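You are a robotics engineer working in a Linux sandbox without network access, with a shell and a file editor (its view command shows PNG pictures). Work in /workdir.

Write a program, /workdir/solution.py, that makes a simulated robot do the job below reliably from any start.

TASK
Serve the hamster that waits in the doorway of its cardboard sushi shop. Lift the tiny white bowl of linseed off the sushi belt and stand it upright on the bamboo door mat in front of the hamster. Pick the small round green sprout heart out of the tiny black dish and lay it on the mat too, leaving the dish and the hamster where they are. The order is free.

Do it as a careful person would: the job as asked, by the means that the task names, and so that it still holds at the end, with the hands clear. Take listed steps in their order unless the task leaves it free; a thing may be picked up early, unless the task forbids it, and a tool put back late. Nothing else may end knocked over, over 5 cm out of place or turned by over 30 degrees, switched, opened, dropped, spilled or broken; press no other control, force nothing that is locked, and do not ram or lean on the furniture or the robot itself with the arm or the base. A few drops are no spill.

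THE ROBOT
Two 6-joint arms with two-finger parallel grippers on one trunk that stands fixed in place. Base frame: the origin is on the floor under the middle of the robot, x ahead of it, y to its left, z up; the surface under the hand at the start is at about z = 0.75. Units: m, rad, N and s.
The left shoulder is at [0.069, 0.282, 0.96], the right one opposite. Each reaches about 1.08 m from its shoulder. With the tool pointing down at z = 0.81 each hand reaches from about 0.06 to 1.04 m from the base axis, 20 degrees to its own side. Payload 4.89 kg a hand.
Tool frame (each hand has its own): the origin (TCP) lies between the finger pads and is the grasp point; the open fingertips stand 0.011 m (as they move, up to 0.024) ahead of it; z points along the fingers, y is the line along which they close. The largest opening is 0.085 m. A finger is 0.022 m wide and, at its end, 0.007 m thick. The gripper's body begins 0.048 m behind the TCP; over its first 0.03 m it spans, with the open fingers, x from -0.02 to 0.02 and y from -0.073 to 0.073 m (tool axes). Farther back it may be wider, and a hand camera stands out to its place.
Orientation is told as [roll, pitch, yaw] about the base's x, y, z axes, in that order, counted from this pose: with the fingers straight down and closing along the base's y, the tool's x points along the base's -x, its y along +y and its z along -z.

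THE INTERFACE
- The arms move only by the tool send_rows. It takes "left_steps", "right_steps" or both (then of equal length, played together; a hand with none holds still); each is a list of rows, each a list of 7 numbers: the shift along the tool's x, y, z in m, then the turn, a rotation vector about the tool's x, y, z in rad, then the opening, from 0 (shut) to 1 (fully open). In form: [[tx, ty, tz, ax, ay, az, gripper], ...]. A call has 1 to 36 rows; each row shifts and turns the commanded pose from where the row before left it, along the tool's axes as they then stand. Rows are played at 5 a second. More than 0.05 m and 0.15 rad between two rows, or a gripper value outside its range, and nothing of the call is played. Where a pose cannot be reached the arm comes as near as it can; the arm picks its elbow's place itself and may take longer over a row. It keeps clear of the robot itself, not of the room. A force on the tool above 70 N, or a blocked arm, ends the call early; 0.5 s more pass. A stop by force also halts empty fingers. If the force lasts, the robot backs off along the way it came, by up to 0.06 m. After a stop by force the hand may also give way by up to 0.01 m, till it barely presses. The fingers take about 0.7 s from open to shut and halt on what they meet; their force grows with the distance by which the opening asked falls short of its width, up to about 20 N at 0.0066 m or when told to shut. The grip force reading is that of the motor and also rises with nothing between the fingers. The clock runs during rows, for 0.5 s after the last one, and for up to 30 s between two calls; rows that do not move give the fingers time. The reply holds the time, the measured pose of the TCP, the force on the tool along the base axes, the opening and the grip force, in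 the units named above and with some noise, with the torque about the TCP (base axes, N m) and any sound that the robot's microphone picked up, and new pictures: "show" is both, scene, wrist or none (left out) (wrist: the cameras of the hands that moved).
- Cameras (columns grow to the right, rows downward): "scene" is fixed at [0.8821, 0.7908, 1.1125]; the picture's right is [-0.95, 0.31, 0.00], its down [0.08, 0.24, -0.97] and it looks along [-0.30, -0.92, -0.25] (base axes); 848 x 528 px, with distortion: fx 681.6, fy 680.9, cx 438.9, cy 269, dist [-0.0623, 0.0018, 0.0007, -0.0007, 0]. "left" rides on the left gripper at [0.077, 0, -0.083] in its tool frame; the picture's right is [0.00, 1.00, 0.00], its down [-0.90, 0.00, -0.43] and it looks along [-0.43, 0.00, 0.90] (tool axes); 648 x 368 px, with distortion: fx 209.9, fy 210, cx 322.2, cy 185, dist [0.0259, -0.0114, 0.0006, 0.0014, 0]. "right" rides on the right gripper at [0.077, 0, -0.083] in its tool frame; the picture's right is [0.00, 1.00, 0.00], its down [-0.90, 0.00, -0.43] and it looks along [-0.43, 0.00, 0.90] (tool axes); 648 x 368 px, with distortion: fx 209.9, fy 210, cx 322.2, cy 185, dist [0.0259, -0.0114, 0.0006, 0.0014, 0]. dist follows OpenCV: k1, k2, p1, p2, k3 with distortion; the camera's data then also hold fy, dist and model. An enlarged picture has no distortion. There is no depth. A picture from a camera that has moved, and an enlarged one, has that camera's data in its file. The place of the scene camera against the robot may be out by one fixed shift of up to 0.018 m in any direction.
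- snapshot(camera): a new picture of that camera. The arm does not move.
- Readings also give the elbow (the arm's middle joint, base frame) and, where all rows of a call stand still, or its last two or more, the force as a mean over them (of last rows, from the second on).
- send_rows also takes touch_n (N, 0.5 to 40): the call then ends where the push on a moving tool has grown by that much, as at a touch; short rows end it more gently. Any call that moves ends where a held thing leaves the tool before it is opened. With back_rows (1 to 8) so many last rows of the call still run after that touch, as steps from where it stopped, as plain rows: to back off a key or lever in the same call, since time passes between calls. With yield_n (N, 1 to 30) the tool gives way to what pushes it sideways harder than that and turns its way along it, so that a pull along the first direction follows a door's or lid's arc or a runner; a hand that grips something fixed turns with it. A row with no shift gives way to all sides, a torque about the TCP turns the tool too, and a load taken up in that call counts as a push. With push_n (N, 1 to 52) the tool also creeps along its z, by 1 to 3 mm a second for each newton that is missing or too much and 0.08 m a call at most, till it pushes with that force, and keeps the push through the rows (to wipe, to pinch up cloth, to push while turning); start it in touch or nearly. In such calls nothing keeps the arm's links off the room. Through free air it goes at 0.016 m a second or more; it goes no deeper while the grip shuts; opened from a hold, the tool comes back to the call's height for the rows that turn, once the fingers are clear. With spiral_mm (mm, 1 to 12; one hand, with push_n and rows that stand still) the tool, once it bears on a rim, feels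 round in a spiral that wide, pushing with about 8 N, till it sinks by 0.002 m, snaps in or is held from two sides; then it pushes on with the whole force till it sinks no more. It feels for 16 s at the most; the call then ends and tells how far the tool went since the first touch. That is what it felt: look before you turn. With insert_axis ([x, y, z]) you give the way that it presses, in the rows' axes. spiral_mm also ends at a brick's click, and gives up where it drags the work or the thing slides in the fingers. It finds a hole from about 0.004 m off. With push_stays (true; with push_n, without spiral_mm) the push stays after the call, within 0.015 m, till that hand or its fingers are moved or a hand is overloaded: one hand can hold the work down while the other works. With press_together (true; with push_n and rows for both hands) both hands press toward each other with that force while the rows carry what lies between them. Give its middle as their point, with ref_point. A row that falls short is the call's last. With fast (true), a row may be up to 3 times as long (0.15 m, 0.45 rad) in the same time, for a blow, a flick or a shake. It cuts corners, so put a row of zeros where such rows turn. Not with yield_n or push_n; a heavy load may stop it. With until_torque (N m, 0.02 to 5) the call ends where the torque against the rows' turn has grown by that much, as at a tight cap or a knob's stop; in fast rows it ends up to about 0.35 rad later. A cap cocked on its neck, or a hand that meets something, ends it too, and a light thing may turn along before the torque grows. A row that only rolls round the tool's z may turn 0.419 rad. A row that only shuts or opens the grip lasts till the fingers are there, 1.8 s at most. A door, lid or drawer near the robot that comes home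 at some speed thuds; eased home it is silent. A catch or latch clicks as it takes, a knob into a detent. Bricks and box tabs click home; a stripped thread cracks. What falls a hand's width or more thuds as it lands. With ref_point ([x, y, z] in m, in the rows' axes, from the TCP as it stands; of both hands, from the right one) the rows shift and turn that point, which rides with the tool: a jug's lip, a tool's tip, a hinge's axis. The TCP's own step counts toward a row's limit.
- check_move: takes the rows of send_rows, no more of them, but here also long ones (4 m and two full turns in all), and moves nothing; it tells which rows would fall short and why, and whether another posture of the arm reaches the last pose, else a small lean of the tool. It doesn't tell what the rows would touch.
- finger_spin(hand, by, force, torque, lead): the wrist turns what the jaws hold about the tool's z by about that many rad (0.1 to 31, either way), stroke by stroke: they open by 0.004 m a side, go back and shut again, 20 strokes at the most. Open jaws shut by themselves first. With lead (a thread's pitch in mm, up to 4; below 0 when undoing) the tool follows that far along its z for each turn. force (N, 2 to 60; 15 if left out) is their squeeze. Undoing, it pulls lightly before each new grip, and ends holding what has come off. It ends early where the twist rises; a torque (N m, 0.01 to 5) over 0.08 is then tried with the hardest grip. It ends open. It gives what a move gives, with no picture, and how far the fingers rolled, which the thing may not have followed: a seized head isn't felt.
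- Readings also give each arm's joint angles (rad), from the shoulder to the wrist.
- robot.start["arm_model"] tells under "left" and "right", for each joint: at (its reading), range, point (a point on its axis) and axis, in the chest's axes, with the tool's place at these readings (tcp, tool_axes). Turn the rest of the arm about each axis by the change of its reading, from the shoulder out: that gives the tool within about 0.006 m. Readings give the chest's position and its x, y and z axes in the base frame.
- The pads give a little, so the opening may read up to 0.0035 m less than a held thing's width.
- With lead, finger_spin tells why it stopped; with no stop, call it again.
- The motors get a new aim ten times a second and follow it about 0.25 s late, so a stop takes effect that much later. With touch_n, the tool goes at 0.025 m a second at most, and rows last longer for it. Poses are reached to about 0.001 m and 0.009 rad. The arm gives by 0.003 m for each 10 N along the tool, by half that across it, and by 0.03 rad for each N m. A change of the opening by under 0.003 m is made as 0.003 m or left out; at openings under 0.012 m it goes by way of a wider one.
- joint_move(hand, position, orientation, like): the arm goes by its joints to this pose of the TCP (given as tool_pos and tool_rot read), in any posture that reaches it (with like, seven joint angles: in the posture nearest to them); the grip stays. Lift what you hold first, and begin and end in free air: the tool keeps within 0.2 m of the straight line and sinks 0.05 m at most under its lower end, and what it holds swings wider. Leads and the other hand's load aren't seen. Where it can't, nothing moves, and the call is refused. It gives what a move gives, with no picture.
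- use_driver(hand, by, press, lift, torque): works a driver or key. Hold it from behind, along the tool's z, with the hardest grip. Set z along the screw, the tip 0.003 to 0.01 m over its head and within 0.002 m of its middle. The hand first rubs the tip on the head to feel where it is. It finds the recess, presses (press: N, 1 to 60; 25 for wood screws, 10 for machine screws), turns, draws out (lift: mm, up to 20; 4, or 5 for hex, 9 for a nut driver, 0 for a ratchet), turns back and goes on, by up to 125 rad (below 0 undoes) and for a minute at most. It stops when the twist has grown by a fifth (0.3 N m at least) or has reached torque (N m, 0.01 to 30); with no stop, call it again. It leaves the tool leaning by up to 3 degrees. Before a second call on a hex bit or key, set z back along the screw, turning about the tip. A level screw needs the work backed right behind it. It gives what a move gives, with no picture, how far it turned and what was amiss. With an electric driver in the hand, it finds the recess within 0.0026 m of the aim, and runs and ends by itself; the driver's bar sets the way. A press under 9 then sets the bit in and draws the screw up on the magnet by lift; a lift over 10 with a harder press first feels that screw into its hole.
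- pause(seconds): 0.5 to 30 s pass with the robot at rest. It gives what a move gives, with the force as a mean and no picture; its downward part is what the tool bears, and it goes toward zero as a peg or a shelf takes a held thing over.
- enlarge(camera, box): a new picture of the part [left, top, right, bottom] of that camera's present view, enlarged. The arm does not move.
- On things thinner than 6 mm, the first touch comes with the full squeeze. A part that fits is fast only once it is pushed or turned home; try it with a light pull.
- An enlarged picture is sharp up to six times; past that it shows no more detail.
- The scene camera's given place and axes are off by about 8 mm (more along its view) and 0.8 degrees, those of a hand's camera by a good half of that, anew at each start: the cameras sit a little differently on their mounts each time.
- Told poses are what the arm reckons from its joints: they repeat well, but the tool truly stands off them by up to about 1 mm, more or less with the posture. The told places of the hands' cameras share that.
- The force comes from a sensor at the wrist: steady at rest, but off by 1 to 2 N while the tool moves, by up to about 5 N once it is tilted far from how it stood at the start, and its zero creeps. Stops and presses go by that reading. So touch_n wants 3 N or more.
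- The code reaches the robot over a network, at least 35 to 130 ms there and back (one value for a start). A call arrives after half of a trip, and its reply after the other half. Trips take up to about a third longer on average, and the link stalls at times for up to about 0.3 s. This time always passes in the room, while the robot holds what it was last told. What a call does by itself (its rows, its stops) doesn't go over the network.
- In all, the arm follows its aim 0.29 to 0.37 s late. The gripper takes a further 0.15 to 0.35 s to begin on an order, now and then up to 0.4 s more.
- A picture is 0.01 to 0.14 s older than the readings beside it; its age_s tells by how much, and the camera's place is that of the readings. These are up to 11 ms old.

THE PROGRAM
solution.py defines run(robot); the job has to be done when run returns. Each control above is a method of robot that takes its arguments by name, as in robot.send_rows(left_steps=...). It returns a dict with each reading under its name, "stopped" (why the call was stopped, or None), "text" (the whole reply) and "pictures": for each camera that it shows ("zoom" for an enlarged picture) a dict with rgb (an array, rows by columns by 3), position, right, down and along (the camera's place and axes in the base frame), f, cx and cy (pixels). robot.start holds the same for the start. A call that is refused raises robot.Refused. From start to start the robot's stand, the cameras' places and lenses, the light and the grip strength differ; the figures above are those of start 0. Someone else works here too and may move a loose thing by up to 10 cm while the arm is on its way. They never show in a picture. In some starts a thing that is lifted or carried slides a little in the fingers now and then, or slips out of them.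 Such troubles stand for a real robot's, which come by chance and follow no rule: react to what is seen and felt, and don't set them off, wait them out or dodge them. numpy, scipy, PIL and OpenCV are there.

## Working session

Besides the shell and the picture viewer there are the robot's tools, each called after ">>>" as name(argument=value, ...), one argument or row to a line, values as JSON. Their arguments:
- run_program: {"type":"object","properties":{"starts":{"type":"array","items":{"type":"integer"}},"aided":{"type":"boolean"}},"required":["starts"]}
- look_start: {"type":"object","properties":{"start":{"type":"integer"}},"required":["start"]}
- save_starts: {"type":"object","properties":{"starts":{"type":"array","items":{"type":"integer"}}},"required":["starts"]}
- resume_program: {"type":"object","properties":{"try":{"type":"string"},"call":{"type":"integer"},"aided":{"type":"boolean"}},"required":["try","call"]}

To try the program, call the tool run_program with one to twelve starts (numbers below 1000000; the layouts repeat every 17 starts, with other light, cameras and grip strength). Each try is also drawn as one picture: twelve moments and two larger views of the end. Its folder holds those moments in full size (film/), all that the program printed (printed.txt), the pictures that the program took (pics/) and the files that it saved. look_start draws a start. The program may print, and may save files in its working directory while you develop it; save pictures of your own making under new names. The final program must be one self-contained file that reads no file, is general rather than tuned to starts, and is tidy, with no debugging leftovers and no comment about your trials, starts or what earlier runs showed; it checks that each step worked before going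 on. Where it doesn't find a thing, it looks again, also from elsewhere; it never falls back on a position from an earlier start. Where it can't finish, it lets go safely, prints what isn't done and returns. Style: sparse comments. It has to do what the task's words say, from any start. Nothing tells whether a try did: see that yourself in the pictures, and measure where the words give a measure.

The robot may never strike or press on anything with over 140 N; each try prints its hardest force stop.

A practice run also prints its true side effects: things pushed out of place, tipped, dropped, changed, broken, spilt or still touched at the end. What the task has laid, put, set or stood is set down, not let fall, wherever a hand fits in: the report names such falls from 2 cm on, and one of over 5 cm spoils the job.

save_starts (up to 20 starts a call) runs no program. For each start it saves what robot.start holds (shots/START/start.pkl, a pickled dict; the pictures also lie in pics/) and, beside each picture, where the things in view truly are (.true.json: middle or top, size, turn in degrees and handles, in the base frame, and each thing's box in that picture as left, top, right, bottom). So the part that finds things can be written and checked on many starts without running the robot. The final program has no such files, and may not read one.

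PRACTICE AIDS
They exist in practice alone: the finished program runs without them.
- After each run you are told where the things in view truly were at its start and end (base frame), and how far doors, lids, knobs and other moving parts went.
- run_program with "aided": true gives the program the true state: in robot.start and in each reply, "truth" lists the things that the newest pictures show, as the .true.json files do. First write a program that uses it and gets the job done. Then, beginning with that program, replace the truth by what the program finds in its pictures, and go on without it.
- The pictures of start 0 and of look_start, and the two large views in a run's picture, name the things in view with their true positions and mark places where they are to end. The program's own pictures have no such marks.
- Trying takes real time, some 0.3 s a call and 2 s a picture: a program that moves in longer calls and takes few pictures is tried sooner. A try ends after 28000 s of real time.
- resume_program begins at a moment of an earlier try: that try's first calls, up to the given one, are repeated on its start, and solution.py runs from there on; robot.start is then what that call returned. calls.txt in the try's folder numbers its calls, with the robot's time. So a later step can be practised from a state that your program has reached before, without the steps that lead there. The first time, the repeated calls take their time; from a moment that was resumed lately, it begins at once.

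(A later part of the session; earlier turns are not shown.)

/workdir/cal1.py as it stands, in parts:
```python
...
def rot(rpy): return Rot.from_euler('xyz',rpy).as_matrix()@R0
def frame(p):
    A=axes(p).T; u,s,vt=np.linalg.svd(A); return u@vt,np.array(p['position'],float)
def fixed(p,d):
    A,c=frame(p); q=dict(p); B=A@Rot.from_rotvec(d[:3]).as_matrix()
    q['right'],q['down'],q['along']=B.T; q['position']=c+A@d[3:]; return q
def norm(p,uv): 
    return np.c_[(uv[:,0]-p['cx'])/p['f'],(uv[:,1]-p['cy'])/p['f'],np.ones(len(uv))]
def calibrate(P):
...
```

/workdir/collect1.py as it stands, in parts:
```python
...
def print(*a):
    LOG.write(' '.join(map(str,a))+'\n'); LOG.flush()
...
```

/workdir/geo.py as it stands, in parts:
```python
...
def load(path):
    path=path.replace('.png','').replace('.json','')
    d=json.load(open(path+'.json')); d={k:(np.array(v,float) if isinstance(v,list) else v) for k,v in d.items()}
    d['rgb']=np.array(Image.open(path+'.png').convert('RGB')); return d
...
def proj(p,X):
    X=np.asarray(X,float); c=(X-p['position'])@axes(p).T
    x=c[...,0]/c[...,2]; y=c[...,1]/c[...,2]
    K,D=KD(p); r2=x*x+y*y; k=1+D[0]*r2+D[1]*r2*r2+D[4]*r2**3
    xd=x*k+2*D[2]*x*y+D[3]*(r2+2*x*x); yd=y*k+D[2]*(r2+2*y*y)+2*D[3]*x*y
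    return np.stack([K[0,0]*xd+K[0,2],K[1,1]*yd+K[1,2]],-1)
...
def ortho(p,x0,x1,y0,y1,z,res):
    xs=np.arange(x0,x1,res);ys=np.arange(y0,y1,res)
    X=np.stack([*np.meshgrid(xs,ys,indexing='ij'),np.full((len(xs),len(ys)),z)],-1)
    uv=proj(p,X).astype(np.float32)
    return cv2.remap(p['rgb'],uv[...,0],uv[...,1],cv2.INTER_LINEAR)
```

```bash
cd /workdir; for s in 5 3; do grep -v -E '^(near|put|survey|over|open)' runs/008_start$s/log.txt | sed -e 's/ t [0-9.]*.*//' -e 's/  */ /g' | tr '\n' ';' | sed 's/===/\n/g'; echo; done
```

```text
 dz -1;down err [ 1. 0.1 -0.7] F [-0.1, 0.2, -0.1] w 0.0192 0.0;grip err [ 0.9 0.1 -0.8] F [-0.1, 0.0, 0.1] w 0.0101 23.9;lift err [-0.2 0.3 -0.1] F [0.2, 0.3, -0.4] w 0.0101 23.9; TRUTH sprout heart [0.857 0.059 0.82 ] d [-1. 0. 11.] tilt 1; TRUTH sprout heart [0.858 0.059 0.81 ] d [ 1. 0. -10.] tilt 1; TRUTH sprout heart [0.858 0.059 0.809] d [ 0. 0. -1.] tilt 0;
 dz 0;down err [ 0.5 -0.7 -0.6] F [-0.4, -0.3, 0.2] w 0.0192 0.1;grip err [ 0.6 -0.6 -0.5] F [-0.5, -0.5, 0.4] w 0.0095 23.1; TRUTH sprout heart [0.858 0.058 0.809] d [ 0. -1. 0.] tilt 0;lift err [ 0.4 -0.6 -0.8] F [-0.1, 0.2, -0.2] w 0.0095 22.9; TRUTH sprout heart [0.858 0.058 0.819] d [ 0. 0. 10.] tilt 0; TRUTH sprout heart [0.858 0.058 0.809] d [ 0. 0. -10.] tilt 0;
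 dz 1;down err [ 0.9 -0.1 -0.6] F [-0.1, 0.1, 0.3] w 0.0189 0.0;grip err [ 0.9 -0.1 -0.6] F [0.0, -0.3, 0.1] w 0.0088 27.6;lift err [ 0.9 -0.1 -0.3] F [-0.4, 0.6, 0.1] w 0.0088 27.0; TRUTH sprout heart [0.858 0.058 0.819] d [ 0. 0. 10.] tilt 2; TRUTH sprout heart [0.858 0.058 0.81 ] d [ 0. 0. -9.] tilt 2; TRUTH sprout heart [0.858 0.058 0.809] d [ 0. 0. -1.] tilt 1;
 dz 2;down err [ 1.6 0.1 -0.1] F [0.2, 0.3, 0.8] w 0.0189 0.0;grip err [1.5 0.1 0.7] F [0.3, 0.2, 2.2] w 0.0063 2.7;lift err [ 1.3 0. -0.6] the held thing left the tool; the commanded pose is now the F [0.3, 0.1, 0.6] w 0.0056 0.0;
 dz 3;down err [ 0.3 0.3 -0.6] F [-0.4, -0.1, 0.0] w 0.0189 0.0;grip err [ 0.4 0.4 -0.3] F [-0.5, 0.3, 0.6] w 0.0063 0.9;lift err [0.3 0.5 0.4] F [0.0, 0.2, -0.2] w 0.0059 0.1;
 dz -2;down err [ 0.9 0.5 -0.1] F [0.3, 0.0, 0.1] w 0.0189 0.0;grip err [ 0.8 -0.1 0.1] F [-0.1, 0.0, 0.4] w 0.0101 24.6; TRUTH sprout heart [0.858 0.057 0.809] d [ 0. -1. 0.] tilt 1;lift err [ 0.7 -0.2 0. ] F [-0.4, 0.4, 0.1] w 0.0101 24.8; TRUTH sprout heart [0.858 0.057 0.819] d [ 0. 0. 10.] tilt 1; TRUTH sprout heart [0.858 0.057 0.81 ] d [ 0. 0. -9.] tilt 1; TRUTH sprout heart [0.858 0.057 0.809] d [ 0. 0. -1.] tilt 1;
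 dz -3;down err [ 0.8 -0.3 0.3] F [0.1, 0.7, 0.3] w 0.0189 0.0;grip err [ 0.8 -0.2 0.4] F [-0.1, 0.1, 0.3] w 0.0105 26.6; TRUTH sprout heart [0.859 0.057 0.81 ] d [1. 0. 1.] tilt 12; TRUTH black mini dish [0.859 0.06 0.804] d [1. 0. 0.] tilt 0;lift err [0.9 0.2 0. ] F [-0.4, -0.2, -0.1] w 0.0105 26.5; TRUTH sprout heart [0.859 0.057 0.819] d [0. 0. 9.] tilt 12; TRUTH sprout heart [0.859 0.057 0.809] d [ 0. 0. -10.] tilt 12; TRUTH sprout heart [0.86 0.056 0.809] d [ 1. -1. 0.] tilt 0;
 dz -4;down err [1. 0.2 0.8] F [0.0, 0.2, 0.4] w 0.0192 0.2; TRUTH sprout heart [0.86 0.057 0.81 ] d [0. 1. 1.] tilt 5; TRUTH black mini dish [0.859 0.06 0.805] d [0. 0. 1.] tilt 5;grip err [0.9 0.1 0.7] F [0.5, -0.5, 2.5] w 0.0109 25.9; TRUTH sprout heart [0.859 0.056 0.81 ] d [-1. -1. 0.] tilt 22; TRUTH black mini dish [0.859 0.062 0.804] d [ 0. 2. -1.] tilt 3;lift err [1.6 0. 0.6] F [0.2, -0.2, -0.1] w 0.0109 25.9; TRUTH sprout heart [0.86 0.056 0.819] d [1. 0. 9.] tilt 22; TRUTH sprout heart [0.86 0.056 0.81 ] d [ 0. 0. -9.] tilt 22; TRUTH black mini dish [0.859 0.062 0.805] d [0. 0. 1.] tilt 6; TRUTH sprout heart [0.86 0.06 0.809] d [ 0. 4. -1.] tilt 2; TRUTH black mini dish [0.859 0.063 0.804] d [ 0. 1. -1.] tilt 2;

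 dz -1;down err [-0.1 0.2 0.2] F [0.4, 0.4, 0.7] w 0.0189 0.0;grip err [-0.1 0.2 0.2] F [0.4, 0.2, 0.6] w 0.0109 11.3;lift err [-0.2 0. -0.4] F [0.5, -0.1, 0.0] w 0.0109 11.2; TRUTH sprout heart [0.808 0.009 0.818] d [0. 0. 9.] tilt 0; TRUTH sprout heart [0.808 0.009 0.809] d [ 0. 0. -9.] tilt 0;
 dz 0;down err [ 0.1 -0.1 0.1] F [0.6, 0.2, 0.5] w 0.0192 0.1;grip err [0. 0. 0.1] F [0.6, 0.4, 0.6] w 0.0109 12.3;lift err [-0.1 0.1 -0.1] F [0.2, -0.2, 1.0] w 0.0109 11.8; TRUTH sprout heart [0.808 0.009 0.819] d [ 0. 0. 10.] tilt 1; TRUTH sprout heart [0.808 0.009 0.809] d [ 0. 0. -10.] tilt 1;
 dz 1;down err [ 0.7 0. -0.1] F [0.4, -0.3, 0.7] w 0.0189 0.0;grip err [ 0.7 0. -0.2] F [0.5, -0.4, 0.6] w 0.0105 8.6;lift err [ 0.6 0.2 -0.7] F [0.2, -0.1, 0.2] w 0.0105 8.5; TRUTH sprout heart [0.808 0.009 0.819] d [ 0. 0. 10.] tilt 0; TRUTH sprout heart [0.808 0.009 0.809] d [ 0. 0. -10.] tilt 0; TRUTH sprout heart [0.807 0.009 0.809] d [-1. 0. 0.] tilt 0;
 dz 2;down err [0.5 0.3 0.1] F [0.7, -0.1, 0.5] w 0.0189 0.1;grip err [0.5 0.2 0.6] F [0.6, -0.1, 2.1] w 0.0087 6.0; TRUTH sprout heart [0.808 0.009 0.809] d [1. 0. 0.] tilt 7;lift err [ 1.2 0. -0.4] the held thing left the tool; the commanded pose is now the F [0.2, -0.3, 0.8] w 0.0056 0.1; TRUTH sprout heart [0.808 0.011 0.809] d [0. 2. 0.] tilt 0;
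 dz 3;down err [0.2 0.1 0.4] F [0.5, 0.0, 1.4] w 0.0183 0.0;grip err [0.3 0.1 0.7] F [0.7, 0.2, 2.3] w 0.0068 2.0; TRUTH black mini dish [0.808 0.011 0.804] d [0. 1. 0.] tilt 0;lift err [ 0.7 -0.1 -0.3] the held thing left the tool; the commanded pose is now the F [-0.3, 0.4, 0.3] w 0.0053 0.1;
 dz -2;down err [ 0.2 0.2 -0.2] F [0.4, 0.0, 0.9] w 0.0189 0.0;grip err [0.2 0.2 0.1] F [0.9, -0.3, 0.5] w 0.0112 11.1; TRUTH sprout heart [0.809 0.011 0.809] d [1. 0. 0.] tilt 1;lift err [0. 0.1 0.3] F [0.8, 0.0, 0.5] w 0.0112 12.0; TRUTH sprout heart [0.809 0.011 0.819] d [ 0. 0. 10.] tilt 1; TRUTH sprout heart [0.809 0.011 0.809] d [ 0. 0. -10.] tilt 1; TRUTH black mini dish [0.809 0.011 0.804] d [1. 0. 0.] tilt 0;
 dz -3;down err [ 0.3 -0.2 0.8] F [0.6, 0.2, 3.6] w 0.0195 0.0;grip err [0.3 0.1 0.9] F [1.2, -0.2, 3.9] w 0.0115 11.6; TRUTH sprout heart [0.809 0.011 0.81 ] d [0. 0. 1.] tilt 4; TRUTH black mini dish [0.809 0.013 0.804] d [0. 2. 0.] tilt 2;lift err [0.7 0. 0. ] F [0.0, -0.4, 0.5] w 0.0115 12.0; TRUTH sprout heart [0.809 0.011 0.819] d [0. 0. 9.] tilt 4; TRUTH sprout heart [0.809 0.011 0.81 ] d [ 0. 0. -9.] tilt 4; TRUTH sprout heart [0.809 0.012 0.81 ] d [0. 1. 0.] tilt 6; TRUTH black mini dish [0.81 0.014 0.805] d [1. 1. 1.] tilt 6;
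 dz -4; TRUTH sprout heart [0.809 0.012 0.809] d [ 0. 0. -1.] tilt 0; TRUTH black mini dish [0.81 0.014 0.804] d [ 0. 0. -1.] tilt 0;down err [0.7 0. 1.7] F [-0.3, 0.2, 4.7] w 0.0189 0.8;grip err [ 0.8 -0.3 1.9] F [-0.3, -0.2, 5.7] w 0.0112 11.7;lift err [ 0.7 -0.3 -0.1] F [0.7, 0.2, 0.1] w 0.0112 11.6; TRUTH sprout heart [0.809 0.012 0.817] d [0. 0. 8.] tilt 3; TRUTH sprout heart [0.809 0.012 0.809] d [ 0. 0. -8.] tilt 3; TRUTH sprout heart [0.811 0.013 0.81 ] d [2. 1. 1.] tilt 6; TRUTH black mini dish [0.811 0.015 0.805] d [1. 1. 1.] tilt 6;
```

```bash
cd /workdir
cat > cal2.py <<'EOF'
from cal1 import *
D=pickle.load(open('cal.pkl','rb'))
for s in D:
    v=pickle.load(open(f'runs/007_start{s}/views.pkl','rb'))
    T=[];Q=[]
    for k,p in v.items():
        if k=='truth': continue
        A,c=frame(p); R=rot(p['tool'][1]); T.append(R.T@(c-p['tool'][0])*1000); Q.append(Rot.from_matrix(R.T@A).as_rotvec()*1000)
    print(s,np.median(T,0),np.std(T,0),np.median(Q,0),np.std(Q,0), v['c0']['f'],v['c0']['cx'],v['c0']['cy'],v['f20']['cx'],v['f20']['cy'])
    ds=[calibrate([v[f'c{i}'] for i in range(7) if i!=k])[0]*1000 for k in range(7)]
    print('   leave one out sd*2.4',np.std(ds,0)*2.4)
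EOF
python cal2.py
```

```text
0 [ 77.53   0.42 -83.3 ] [0.46 0.34 0.37] [-348.85 -346.63 1541.65] [1.1  1.95 0.96] 424.7 321.4 292.0 325.4 -26.6
   leave one out sd*2.4 [2.2  1.57 2.33 0.3  0.6  0.43]
1 [ 76.54  -0.84 -83.14] [0.38 0.28 0.22] [-349.9  -349.54 1541.96] [0.77 1.78 0.76] 424.7 321.4 292.0 325.4 -26.6
   leave one out sd*2.4 [2.15 0.87 2.05 0.25 0.78 0.98]
2 [ 77.56   0.39 -83.29] [0.32 0.39 0.45] [-348.27 -349.36 1542.24] [1.26 1.83 1.07] 424.7 321.4 292.0 325.4 -26.6
   leave one out sd*2.4 [2.34 1.64 2.72 0.36 0.76 0.87]
6 [ 76.98  -0.5  -83.14] [0.54 0.41 0.23] [-349.56 -350.22 1542.42] [0.92 1.68 1.41] 424.7 321.4 292.0 325.4 -26.6
   leave one out sd*2.4 [2.8  3.7  3.34 0.89 1.19 1.35]
9 [ 77.42   0.05 -83.  ] [0.28 0.4  0.61] [-348.36 -348.05 1540.2 ] [0.66 1.78 2.9 ] 424.7 321.4 292.0 325.4 -26.6
   leave one out sd*2.4 [2.09 2.03 2.49 0.46 0.9  1.52]
11 [ 77.5   -0.46 -83.2 ] [0.32 0.4  0.26] [-348.99 -349.44 1542.43] [1.03 1.09 1.11] 424.7 321.4 292.0 325.4 -26.6
   leave one out sd*2.4 [1.08 2.04 1.01 0.51 0.22 0.34]
```

```bash
cd /workdir; cat > cal3.py <<'EOF'
from cal1 import *
D=pickle.load(open('cal.pkl','rb'))
def tracks(P,d,c,z):
    res=0.0005; x0,y0=c[0]-0.09,c[1]-0.17
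    Q=[fixed(p,d) for p in P]
    G=[]
    for q in Q:
        g=cv2.cvtColor(ortho(q,x0,x0+0.18,y0,y0+0.34,z,res),cv2.COLOR_RGB2GRAY).astype(np.float32)
        g=np.log(g+10); h=cv2.GaussianBlur(g,(0,0),0.8)-cv2.GaussianBlur(g,(0,0),6)
        G.append(np.clip(128+h*90,0,255).astype(np.uint8))
    pts=cv2.goodFeaturesToTrack(G[0],500,0.05,6).reshape(-1,2)
    dx=x0+pts[:,1]*res-c[0]; dy=np.maximum(abs(y0+pts[:,0]*res-c[1])-0.085,0); r=np.hypot(dx,dy)
    pts=pts[(r>0.034)&(r<0.070)]
    obs=np.full((len(pts),len(P),2),np.nan)
    for i,(g,q) in enumerate(zip(G,Q)):
        n,st,err=cv2.calcOpticalFlowPyrLK(G[0],g,pts,None,winSize=(15,15),maxLevel=0)
        bk,st2,_=cv2.calcOpticalFlowPyrLK(g,G[0],n,None,winSize=(15,15),maxLevel=0)
        ok=(st[:,0]>0)&(np.linalg.norm(bk-pts,axis=1)<0.3)&(err[:,0]<14)&(np.linalg.norm(n-pts,axis=1)<4)
        uv=proj(q,np.c_[x0+n[:,1]*res,y0+n[:,0]*res,np.full(len(n),z)])
        ok&=(uv[:,0]>12)&(uv[:,0]<636)&(uv[:,1]>12)&(uv[:,1]<360)
        obs[ok,i]=uv[ok]
    return obs[np.isfinite(obs[...,0]).sum(1)>=3]
def ba(P,obs,d,z,free=None):
    A=np.array([frame(p)[0] for p in P]);C=np.array([frame(p)[1] for p in P]); n=len(P)
    N=np.stack([norm(p,obs[:,i]) for i,p in enumerate(P)],1); m=np.isfinite(N[...,0]); N[~m]=(0,0,1)
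    def res(x):
        e=x[7:].reshape(n,6) if free else np.zeros((n,6))
        B=A@Rot.from_rotvec(x[:3]+e[:,:3]).as_matrix(); c=C+np.einsum('nij,nj->ni',A,x[3:6]+e[:,3:])
        u=np.einsum('vij,nvj->nvi',B,N); X=c+u*((x[6]-c[:,2])/u[...,2])[...,None]
        M=(X*m[...,None]).sum(1)/m.sum(1)[:,None]
        r=(X-M[:,None])[m][:,:2].ravel()/0.0001
        return np.r_[r,(e/free).ravel()] if free else r
    x=np.r_[d,z,np.zeros(6*n if free else 0)]
    r=least_squares(res,x,loss='soft_l1',x_scale=0.001)
    return r.x,np.median(abs(r.fun))*0.1
if __name__=='__main__':
  out={}
  for s in D:
    v=pickle.load(open(f'runs/007_start{s}/views.pkl','rb')); P=[v[f'c{i}'] for i in range(7)]
    c=v['truth']['mini bowl']+[0.012,-0.14,0]
    obs=tracks(P,D[s],c,0.8063)
    x,e=ba(P,obs,D[s],0.8063); obs=tracks(P,x[:6],c,x[6]); x,e=ba(P,obs,x[:6],x[6])
    print(s,np.isfinite(obs[...,0]).sum(0),x*1000,'res',round(e,3))
    y,e=ba(P,obs,x[:6],x[6],free=[.001]*3+[.0003]*3); print('   free',y[:7]*1000,'res',round(e,3),'sd',y[7:].reshape(-1,6).std(0)*1000)
    out[s]=x[:6]
  pickle.dump(out,open('cal3.pkl','wb'))
EOF
python cal3.py
```

```text
0 [192  53 124  93  62 150  90] [ -6.01  -4.36   8.14   6.61  -2.17  -7.42 805.81] res 0.115
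   free [  -7.42   -0.68   -0.39   -0.76 -110.4   286.21  730.43] res 0.012 sd [ 0.09  0.34  0.25 28.62 18.74 13.9 ]
1 [183  64 108 104  52 146  94] [ -6.97  -5.87   7.76  -2.32  -6.12   1.73 806.33] res 0.115
   free [  -6.79   -1.9    -0.33   -3.01 -114.38  289.54  726.8 ] res 0.012 sd [ 0.07  0.25  0.1  27.9  18.79 14.09]
2 [156  64 100  82  43 117  72] [ -0.86   1.04   8.66   0.54  -0.35  -5.56 807.22] res 0.115
   free [ -1.4    2.04   0.61  -6.6  -96.56 253.34 758.7 ] res 0.015 sd [ 0.14  0.26  0.22 24.94 17.14 13.93]
6 [158  62  85  95  53 127  78] [  7.04  -4.31  11.93   1.31   0.28 -11.36 806.15] res 0.138
   free [   6.87   -2.28    6.55   -2.26 -111.55  281.13  729.05] res 0.013 sd [ 0.13  0.25  0.12 27.25 18.37 13.88]
9 [133  45  74  82  41  97  50] [ -7.26  -2.2    2.36  -1.75   4.79   4.78 805.97] res 0.131
   free [ -6.15  -0.09  -7.64  -2.6  -85.69 237.96 754.2 ] res 0.023 sd [ 0.14  0.44  0.44 24.18 16.09 12.04]
11 [167  52 100  86  36 129  81] [ -0.87   0.17  -2.85   4.72  -5.57   5.36 806.1 ] res 0.103
   free [ -1.56   6.31 -13.64  -6.5  -93.84 241.43 762.03] res 0.018 sd [ 0.15  0.31  0.28 24.   16.74 13.48]
```

```bash
cd /workdir; ls; cat aided2.py
```

```text
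aided1.py
aided2.py
cal.pkl
cal1.py
cal2.py
cal3.pkl
cal3.py
collect1.py
explore1.py
explore2.py
explore3.py
geo.py
lib.py
mont.py
pics
runs
shots
solution.py
start0
view
import numpy as np
LOG=open('log.txt','w')
def print(*a):
    LOG.write(' '.join(map(str,a))+'\n'); LOG.flush()
from scipy.spatial.transform import Rotation as Rot
R0=np.diag([-1.,1,-1])
def rot(rpy): return Rot.from_euler('xyz',rpy).as_matrix()@R0
def ext(w): return np.sqrt(0.0575**2-(0.037-(0.0854-w)/2)**2)-0.033
class Arm:
    def __init__(s,robot):
        s.r=robot; s.known={}; s.note(robot.start); s.sync(); s.w=0.085
    def sync(s): s.p=np.array(s.last['left_tool_pos']); s.R=rot(s.last['left_tool_rot'])
    def note(s,rep):
        if 'left_tool_pos' in rep: s.last=rep
        for t in rep.get('truth',[]):
            c=np.array(t.get('centre',t.get('top'))); k=t['name']+('_goal' if 'top' in t else '')
            if t['name'] in ('mini bowl','sprout heart','black mini dish','bamboo door mat','hamster figure'):
                if k in s.known and np.linalg.norm(s.known[k]-c)>0.0015: print('      TRUTH',k,c,'d',np.round((c-s.known[k])*1000),'tilt',t.get('tilt'),'t',s.last['time_s'])
                s.known[k]=c
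    def go(s,p,R=None,w=None,step=0.03,show='none',tag='',**k):
        R=s.R if R is None else R; s.w=s.w if w is None else w
        p=np.array(p,float); rv=Rot.from_matrix(s.R.T@R).as_rotvec()
        n=int(max(1,np.ceil(np.linalg.norm(p-s.p)/step),np.ceil(np.linalg.norm(rv)/0.12)))
        rows=[];Rc=s.R.copy();d=(p-s.p)/n;dR=Rot.from_rotvec(rv/n).as_matrix()
        for i in range(n):
            rows.append([*map(float,Rc.T@d),*map(float,rv/n),float(s.w/0.085)]);Rc=Rc@dR
        while rows:
            rep=s.r.send_rows(left_steps=rows[:36],show=show,**k); rows=rows[36:]
            if rep['stopped']: break
        print(tag,'err',np.round((np.array(rep['left_tool_pos'])-p)*1000,1),(rep['stopped'] or '')[30:90],'F',rep['left_wrist_force'],'w',rep['left_grip_width'],rep['left_gripper_force'],'t',rep['time_s'],[v for k,v in rep.items() if 'sound' in k or 'hear' in k])
        s.note(rep)
        if rep['stopped']: s.sync()
        else: s.p=p;s.R=R
        return rep
    def tip(s,p,R,wg,**k): return s.go(np.array(p)-R[:,2]*ext(wg),R,**k)
    def look(s,box=(216,170,432,292)): s.note(s.r.enlarge(camera='left',box=list(box)))

def run(robot):
    A=Arm(robot); K=A.known
    def approach(name,R,wg,w):
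        A.tip(K[name]+[0,0,0.12],R,wg,w=w,tag='over')
        for i in range(5):
            c=K[name].copy()
            A.tip(c+[0,0,0.035],R,wg,tag='near'); A.note(robot.pause(seconds=0.5))
            if np.linalg.norm(K[name]-c)<0.0015: break
            if i==0: A.look((162,60,486,244))
    A.go([0.68,0.22,1.03],rot([0,0,0]),step=0.045,tag='survey'); A.look()
    m=K['bamboo door mat_goal']; Rp=rot([0,-0.33,-0.25])
    Rb=rot([0,-0.33,-0.5])
    approach('mini bowl',Rb,0.026,0.038)
    A.tip(K['mini bowl']+[0,0,-0.0005],Rb,0.026,step=0.006,tag='down',touch_n=4)
    A.go(A.p,w=0.018,tag='grip')
    A.go(A.p+[0,0,0.02],step=0.005,tag='lift')
    A.tip([m[0]-0.01,m[1]+0.30,0.835],Rp,0.026,step=0.015,tag='carry1')
    A.tip(m+[-0.01,0.026,0.06],Rp,0.026,step=0.015,tag='carry2')
    A.tip(m+[0.001,0.026,0.02],Rp,0.026,step=0.01,tag='carry3')
    A.tip(m+[0.001,0.026,0.006],Rp,0.026,step=0.003,tag='lower',touch_n=4)
    A.go(A.p,w=0.034,tag='open')
    A.go(A.p-0.04*Rp[:,2],step=0.01,tag='back')
    A.go(A.p+[-0.05,0.01,0.12],tag='up')
    Rs=rot([0,-0.05,0])
    approach('sprout heart',Rs,0.012,0.019)
    A.tip(K['sprout heart']+[0,0,-0.001],Rs,0.012,step=0.005,tag='down')
    A.go(A.p,w=0.006,tag='grip')
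    A.go(A.p+[0,0,0.02],step=0.005,tag='lift')
    A.tip(m+[-0.002,-0.010,0.07],Rp,0.012,step=0.015,tag='carry')
    A.tip(m+[-0.002,-0.010,0.0065],Rp,0.012,step=0.008,tag='lower',touch_n=4)
    A.go(A.p,w=0.019,tag='open')
    A.go(A.p-0.03*Rp[:,2],step=0.01,tag='back')
    A.go(A.p+[-0.05,0.01,0.12],tag='up'); A.note(robot.pause(seconds=2)); A.look((162,60,486,244))
```

```bash
cd /workdir; cat geo.py; cat cal1.py; cat cal3.py; cat collect1.py; cat mont.py
```

```text
import numpy as np, json, cv2
from PIL import Image
def load(path):
    path=path.replace('.png','').replace('.json','')
    d=json.load(open(path+'.json')); d={k:(np.array(v,float) if isinstance(v,list) else v) for k,v in d.items()}
    d['rgb']=np.array(Image.open(path+'.png').convert('RGB')); return d
def KD(p):
    return np.array([[p['f'],0,p['cx']],[0,p.get('fy',p['f']),p['cy']],[0,0,1.]]), np.array(p.get('dist',np.zeros(5)),float)
def axes(p): return np.array([p['right'],p['down'],p['along']])
def proj(p,X):
    X=np.asarray(X,float); c=(X-p['position'])@axes(p).T
    x=c[...,0]/c[...,2]; y=c[...,1]/c[...,2]
    K,D=KD(p); r2=x*x+y*y; k=1+D[0]*r2+D[1]*r2*r2+D[4]*r2**3
    xd=x*k+2*D[2]*x*y+D[3]*(r2+2*x*x); yd=y*k+D[2]*(r2+2*y*y)+2*D[3]*x*y
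    return np.stack([K[0,0]*xd+K[0,2],K[1,1]*yd+K[1,2]],-1)
def ray(p,uv):
    K,D=KD(p); n=cv2.undistortPoints(np.array(uv,float).reshape(-1,1,2),K,D).reshape(-1,2)
    d=np.c_[n,np.ones(len(n))]@axes(p); d/=np.linalg.norm(d,axis=1,keepdims=True)
    return d[0] if np.ndim(uv)==1 else d
def hit(p,uv,v,ax=2):
    d=ray(p,uv); t=(v-p['position'][ax])/d[...,ax]; return p['position']+d*np.asarray(t)[...,None]
def tri(obs):
    A=np.zeros((3,3));b=np.zeros(3)
    for p,uv in obs:
        d=ray(p,uv);M=np.eye(3)-np.outer(d,d);A+=M;b+=M@p['position']
    X=np.linalg.solve(A,b); return X,[np.round(proj(p,X)-uv,1) for p,uv in obs]
def ortho(p,x0,x1,y0,y1,z,res):
    xs=np.arange(x0,x1,res);ys=np.arange(y0,y1,res)
    X=np.stack([*np.meshgrid(xs,ys,indexing='ij'),np.full((len(xs),len(ys)),z)],-1)
    uv=proj(p,X).astype(np.float32)
    return cv2.remap(p['rgb'],uv[...,0],uv[...,1],cv2.INTER_LINEAR)
import pickle,numpy as np,cv2,time,itertools
from geo import *
from scipy.optimize import least_squares
from scipy.spatial.transform import Rotation as Rot
np.set_printoptions(precision=2,suppress=True,linewidth=160)
R0=np.diag([-1.,1,-1])
def rot(rpy): return Rot.from_euler('xyz',rpy).as_matrix()@R0
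def frame(p):
    A=axes(p).T; u,s,vt=np.linalg.svd(A); return u@vt,np.array(p['position'],float)
def fixed(p,d):
    A,c=frame(p); q=dict(p); B=A@Rot.from_rotvec(d[:3]).as_matrix()
    q['right'],q['down'],q['along']=B.T; q['position']=c+A@d[3:]; return q
def norm(p,uv): 
    return np.c_[(uv[:,0]-p['cx'])/p['f'],(uv[:,1]-p['cy'])/p['f'],np.ones(len(uv))]
def calibrate(P):
    sift=cv2.SIFT_create(1500,contrastThreshold=0.02,enable_precise_upscale=True)
    F=[]
    for p in P:
        k,de=sift.detectAndCompute(cv2.cvtColor(p['rgb'],cv2.COLOR_RGB2GRAY),None)
        n=norm(p,np.array([x.pt for x in k])); F.append((n/np.linalg.norm(n,axis=1,keepdims=True),de))
    I=[];J=[];a=[];b=[]
    for i,j in itertools.combinations(range(len(P)),2):
        for m,n in cv2.BFMatcher().knnMatch(F[i][1],F[j][1],k=2):
            if m.distance<0.75*n.distance: I.append(i);J.append(j);a.append(F[i][0][m.queryIdx]);b.append(F[j][0][m.trainIdx])
    I,J,a,b=map(np.array,(I,J,a,b))
    A=np.array([frame(p)[0] for p in P]);C=np.array([frame(p)[1] for p in P])
    def geom(d):
        B=A@Rot.from_rotvec(d[:3]).as_matrix(); c=C+A@d[3:]
        u=np.einsum('nij,nj->ni',B[I],a);v=np.einsum('nij,nj->ni',B[J],b)
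        n=np.cross(u,v);s=np.linalg.norm(n,axis=1);base=c[J]-c[I]
        t=np.sum(np.cross(base,v)*n,1)/s**2
        return np.sum(base*n,1)/s, c[I]+t[:,None]*u,s
    d=np.zeros(6)
    for gate in (0.012,0.003,0.001):
        e,X,s=geom(d); ok=(abs(e)<gate)&(X[:,2]>0.7)&(X[:,2]<0.95)&(s>0.1)
        r=least_squares(lambda d:np.r_[geom(d)[0][ok]/(gate/5),d[:3]/0.02,d[3:]/0.01],d,loss='soft_l1',x_scale=0.01); d=r.x
    e,X,s=geom(d)
    return d,ok.sum(),np.median(abs(e[ok])),X[ok]
if __name__=='__main__':
  out={}
  for s in (0,1,2,6,9,11):
    v=pickle.load(open(f'runs/007_start{s}/views.pkl','rb')); t=time.process_time()
    d,n,e,X=calibrate([v[f'c{i}'] for i in range(7)])
    h,be=np.histogram(X[:,2],np.arange(0.79,0.82,0.001)); z0=be[h.argmax()]+.0005
    print(s,d*1000,n,round(e*1000,3),'belt z',np.median(X[abs(X[:,2]-z0)<0.002,2]).round(4),round(time.process_time()-t,1))
    out[s]=d
  pickle.dump(out,open('cal.pkl','wb'))
from cal1 import *
D=pickle.load(open('cal.pkl','rb'))
def tracks(P,d,c,z):
    res=0.0005; x0,y0=c[0]-0.09,c[1]-0.17
    Q=[fixed(p,d) for p in P]
    G=[]
    for q in Q:
        g=cv2.cvtColor(ortho(q,x0,x0+0.18,y0,y0+0.34,z,res),cv2.COLOR_RGB2GRAY).astype(np.float32)
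        g=np.log(g+10); h=cv2.GaussianBlur(g,(0,0),0.8)-cv2.GaussianBlur(g,(0,0),6)
        G.append(np.clip(128+h*90,0,255).astype(np.uint8))
    pts=cv2.goodFeaturesToTrack(G[0],500,0.05,6).reshape(-1,2)
    dx=x0+pts[:,1]*res-c[0]; dy=np.maximum(abs(y0+pts[:,0]*res-c[1])-0.085,0); r=np.hypot(dx,dy)
    pts=pts[(r>0.034)&(r<0.070)]
    obs=np.full((len(pts),len(P),2),np.nan)
    for i,(g,q) in enumerate(zip(G,Q)):
        n,st,err=cv2.calcOpticalFlowPyrLK(G[0],g,pts,None,winSize=(15,15),maxLevel=0)
        bk,st2,_=cv2.calcOpticalFlowPyrLK(g,G[0],n,None,winSize=(15,15),maxLevel=0)
        ok=(st[:,0]>0)&(np.linalg.norm(bk-pts,axis=1)<0.3)&(err[:,0]<14)&(np.linalg.norm(n-pts,axis=1)<4)
        uv=proj(q,np.c_[x0+n[:,1]*res,y0+n[:,0]*res,np.full(len(n),z)])
        ok&=(uv[:,0]>12)&(uv[:,0]<636)&(uv[:,1]>12)&(uv[:,1]<360)
        obs[ok,i]=uv[ok]
    return obs[np.isfinite(obs[...,0]).sum(1)>=3]
def ba(P,obs,d,z,free=None):
    A=np.array([frame(p)[0] for p in P]);C=np.array([frame(p)[1] for p in P]); n=len(P)
    N=np.stack([norm(p,obs[:,i]) for i,p in enumerate(P)],1); m=np.isfinite(N[...,0]); N[~m]=(0,0,1)
    def res(x):
        e=x[7:].reshape(n,6) if free else np.zeros((n,6))
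        B=A@Rot.from_rotvec(x[:3]+e[:,:3]).as_matrix(); c=C+np.einsum('nij,nj->ni',A,x[3:6]+e[:,3:])
        u=np.einsum('vij,nvj->nvi',B,N); X=c+u*((x[6]-c[:,2])/u[...,2])[...,None]
        M=(X*m[...,None]).sum(1)/m.sum(1)[:,None]
        r=(X-M[:,None])[m][:,:2].ravel()/0.0001
        return np.r_[r,(e/free).ravel()] if free else r
    x=np.r_[d,z,np.zeros(6*n if free else 0)]
    r=least_squares(res,x,loss='soft_l1',x_scale=0.001)
    return r.x,np.median(abs(r.fun))*0.1
if __name__=='__main__':
  out={}
  for s in D:
    v=pickle.load(open(f'runs/007_start{s}/views.pkl','rb')); P=[v[f'c{i}'] for i in range(7)]
    c=v['truth']['mini bowl']+[0.012,-0.14,0]
    obs=tracks(P,D[s],c,0.8063)
    x,e=ba(P,obs,D[s],0.8063); obs=tracks(P,x[:6],c,x[6]); x,e=ba(P,obs,x[:6],x[6])
    print(s,np.isfinite(obs[...,0]).sum(0),x*1000,'res',round(e,3))
    y,e=ba(P,obs,x[:6],x[6],free=[.001]*3+[.0003]*3); print('   free',y[:7]*1000,'res',round(e,3),'sd',y[7:].reshape(-1,6).std(0)*1000)
    out[s]=x[:6]
  pickle.dump(out,open('cal3.pkl','wb'))
import numpy as np
LOG=open('log.txt','w')
def print(*a):
    LOG.write(' '.join(map(str,a))+'\n'); LOG.flush()
from scipy.spatial.transform import Rotation as Rot
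R0=np.diag([-1.,1,-1])
def rot(rpy): return Rot.from_euler('xyz',rpy).as_matrix()@R0
def ext(w): return np.sqrt(0.0575**2-(0.037-(0.0854-w)/2)**2)-0.033
class Arm:
    def __init__(s,robot):
        s.r=robot; s.known={}; s.note(robot.start); s.sync(); s.w=0.085
    def sync(s): s.p=np.array(s.last['left_tool_pos']); s.R=rot(s.last['left_tool_rot'])
    def note(s,rep):
        if 'left_tool_pos' in rep: s.last=rep
        for t in rep.get('truth',[]):
            c=np.array(t.get('centre',t.get('top'))); k=t['name']+('_goal' if 'top' in t else '')
            if t['name'] in ('mini bowl','sprout heart','black mini dish','bamboo door mat','hamster figure'):
                if k in s.known and np.linalg.norm(s.known[k]-c)>0.0015: print('      TRUTH',k,c,'d',np.round((c-s.known[k])*1000),'tilt',t.get('tilt'),'t',s.last['time_s'])
                s.known[k]=c
    def go(s,p,R=None,w=None,step=0.03,show='none',tag='',**k):
        R=s.R if R is None else R; s.w=s.w if w is None else w
        p=np.array(p,float); rv=Rot.from_matrix(s.R.T@R).as_rotvec()
        n=int(max(1,np.ceil(np.linalg.norm(p-s.p)/step),np.ceil(np.linalg.norm(rv)/0.12)))
        rows=[];Rc=s.R.copy();d=(p-s.p)/n;dR=Rot.from_rotvec(rv/n).as_matrix()
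        for i in range(n):
            rows.append([*map(float,Rc.T@d),*map(float,rv/n),float(s.w/0.085)]);Rc=Rc@dR
        while rows:
            rep=s.r.send_rows(left_steps=rows[:36],show=show,**k); rows=rows[36:]
            if rep['stopped']: break
        print(tag,'err',np.round((np.array(rep['left_tool_pos'])-p)*1000,1),(rep['stopped'] or '')[30:90],'F',rep['left_wrist_force'],'w',rep['left_grip_width'],rep['left_gripper_force'],'t',rep['time_s'],[v for k,v in rep.items() if 'sound' in k or 'hear' in k])
        s.note(rep)
        if rep['stopped']: s.sync()
        else: s.p=p;s.R=R
        return rep
    def tip(s,p,R,wg,**k): return s.go(np.array(p)-R[:,2]*ext(wg),R,**k)
    def look(s,box=(216,170,432,292)): s.note(s.r.enlarge(camera='left',box=list(box)))


import pickle
def run(robot):
    A=Arm(robot); K=A.known; out={}
    b=K['mini bowl'].copy(); c=b+[0.012,-0.14,-0.007]
    def pic(name,box=None):
        r=robot.enlarge(camera='left',box=list(box)) if box else robot.snapshot(camera='left')
        p=r['pictures']['zoom' if box else 'left']; p=dict(p); p['tool']=(A.last['left_tool_pos'],A.last['left_tool_rot'],A.last['left_grip_width']); out[name]=p
    def view(name,t,d,rpy,box=(162,40,486,224),**k):
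        R=rot(rpy); u=R@np.array([-0.2,0,0.98])
        p=np.array(t)-d*u-R@[0.077,0,-0.083]
        A.go(p,R,step=0.045,tag=name+str(np.round(p,3)),**k); robot.pause(seconds=0.5); pic(name,box)
    rp=np.array(robot.start['right_tool_pos']); d=(np.array([0.45,-0.3,1.08])-rp)/8
    robot.send_rows(right_steps=[[-d[0],d[1],-d[2],0,0,0,1]]*8)
    A.go([0.66,0.2,1.06],rot([0,0,0]),step=0.045,tag='survey'); robot.pause(seconds=0.5); pic('over')
    view('c0',c,0.27,[0,0.1,0]); pic('f85',(214,190,430,312))
    view('c1',c,0.27,[0,-0.3,0.6])
    view('c2',c+[0,0.05,0],0.27,[0.3,0.1,0.9])
    view('c3',c+[0,0.05,0],0.27,[-0.3,0.1,0])
    view('c4',c,0.27,[0,-0.3,-0.6])
    view('c5',c+[0.03,-0.03,0],0.27,[0,0.1,-0.9])
    view('c6',c+[0.05,-0.08,0],0.26,[0,0,-0.3],w=0.02); pic('f20',(268,190,376,251)); pic('f20b',(214,190,430,312))
    view('m0',c+[0.18,-0.16,-0.05],0.32,[0,-0.25,-0.2],(216,70,432,192))
    view('s0',K['sprout heart'],0.17,[0,0,0],(268,105,376,166))
    A.go(A.p+[0,0,0.07])
    view('b0',K['mini bowl'],0.26,[0,0,0],(268,105,376,166))
    view('b1',K['mini bowl'],0.18,[0,-0.33,-0.5],(268,105,376,166))
    out['truth']=dict(K)
    pickle.dump(out,open('views.pkl','wb'))
import sys,glob
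from PIL import Image,ImageDraw
out=sys.argv[1]; cols=int(sys.argv[2]); fs=sys.argv[3:]
ims=[Image.open(f).convert('RGB') for f in fs]
w=max(i.width for i in ims);h=max(i.height for i in ims)
W=Image.new('RGB',(w*cols,h*((len(ims)+cols-1)//cols)))
for i,(im,f) in enumerate(zip(ims,fs)):
    ImageDraw.Draw(im).text((4,4),'/'.join(f.split('/')[-3:]),fill=(0,255,255))
    W.paste(im,(w*(i%cols),h*(i//cols)))
W.save(out)
```

```bash
cd /workdir; ls view | head -50; python - <<'E'
import pickle,numpy as np
from PIL import Image
W=Image.new('RGB',(648*2,372*3))
for i,s in enumerate((0,1,2,6,9,11)):
    v=pickle.load(open(f'runs/007_start{s}/views.pkl','rb'))
    W.paste(Image.fromarray(v['over']['rgb']),(648*(i%2),372*(i//2)))
    if i==0: print({k:(x if k!='rgb' else x.shape) for k,x in v['over'].items()}); print({k:(x if k!='rgb' else x.shape) for k,x in v['c0'].items()})
W.save('view/over6.png')
v=pickle.load(open(f'runs/007_start2/views.pkl','rb'))
W=Image.new('RGB',(648*2,372*3))
for i,k in enumerate(('c0','c6','m0','s0','b0','b1')):
    W.paste(Image.fromarray(v[k]['rgb']),(648*(i%2),372*(i//2)))
W.save('view/det6.png')
E
```

```text
a.png
b.png
scenes0.png
scenes1.png
scenes2.png
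{'position': array([0.5823, 0.2008, 1.1429]), 'right': array([-0.0015,  1.    ,  0.0018]), 'down': array([9.029e-01, 6.000e-04, 4.298e-01]), 'along': array([ 0.4298,  0.0022, -0.9029]), 'f': 209.9, 'cx': 322.2, 'cy': 185.0, 'fy': 210.0, 'dist': array([ 0.0259, -0.0114,  0.0006,  0.0014,  0.    ]), 'model': 'radial', 'age_s': 0.024, 'rgb': (368, 648, 3), 'tool': ([0.6598, 0.2002, 1.0606], [0.002, 0.002, 0.0], 0.0852)}
{'position': array([0.7226, 0.1486, 1.0747]), 'right': array([-0.0015,  1.    ,  0.0016]), 'down': array([9.408e-01, 9.000e-04, 3.389e-01]), 'along': array([ 0.3389,  0.002 , -0.9408]), 'f': 424.7, 'cx': 321.4, 'cy': 292.0, 'age_s': 0.041, 'rgb': (372, 648, 3), 'tool': ([0.7918, 0.148, 0.9839], [0.002, 0.101, 0.0], 0.0852)}
```

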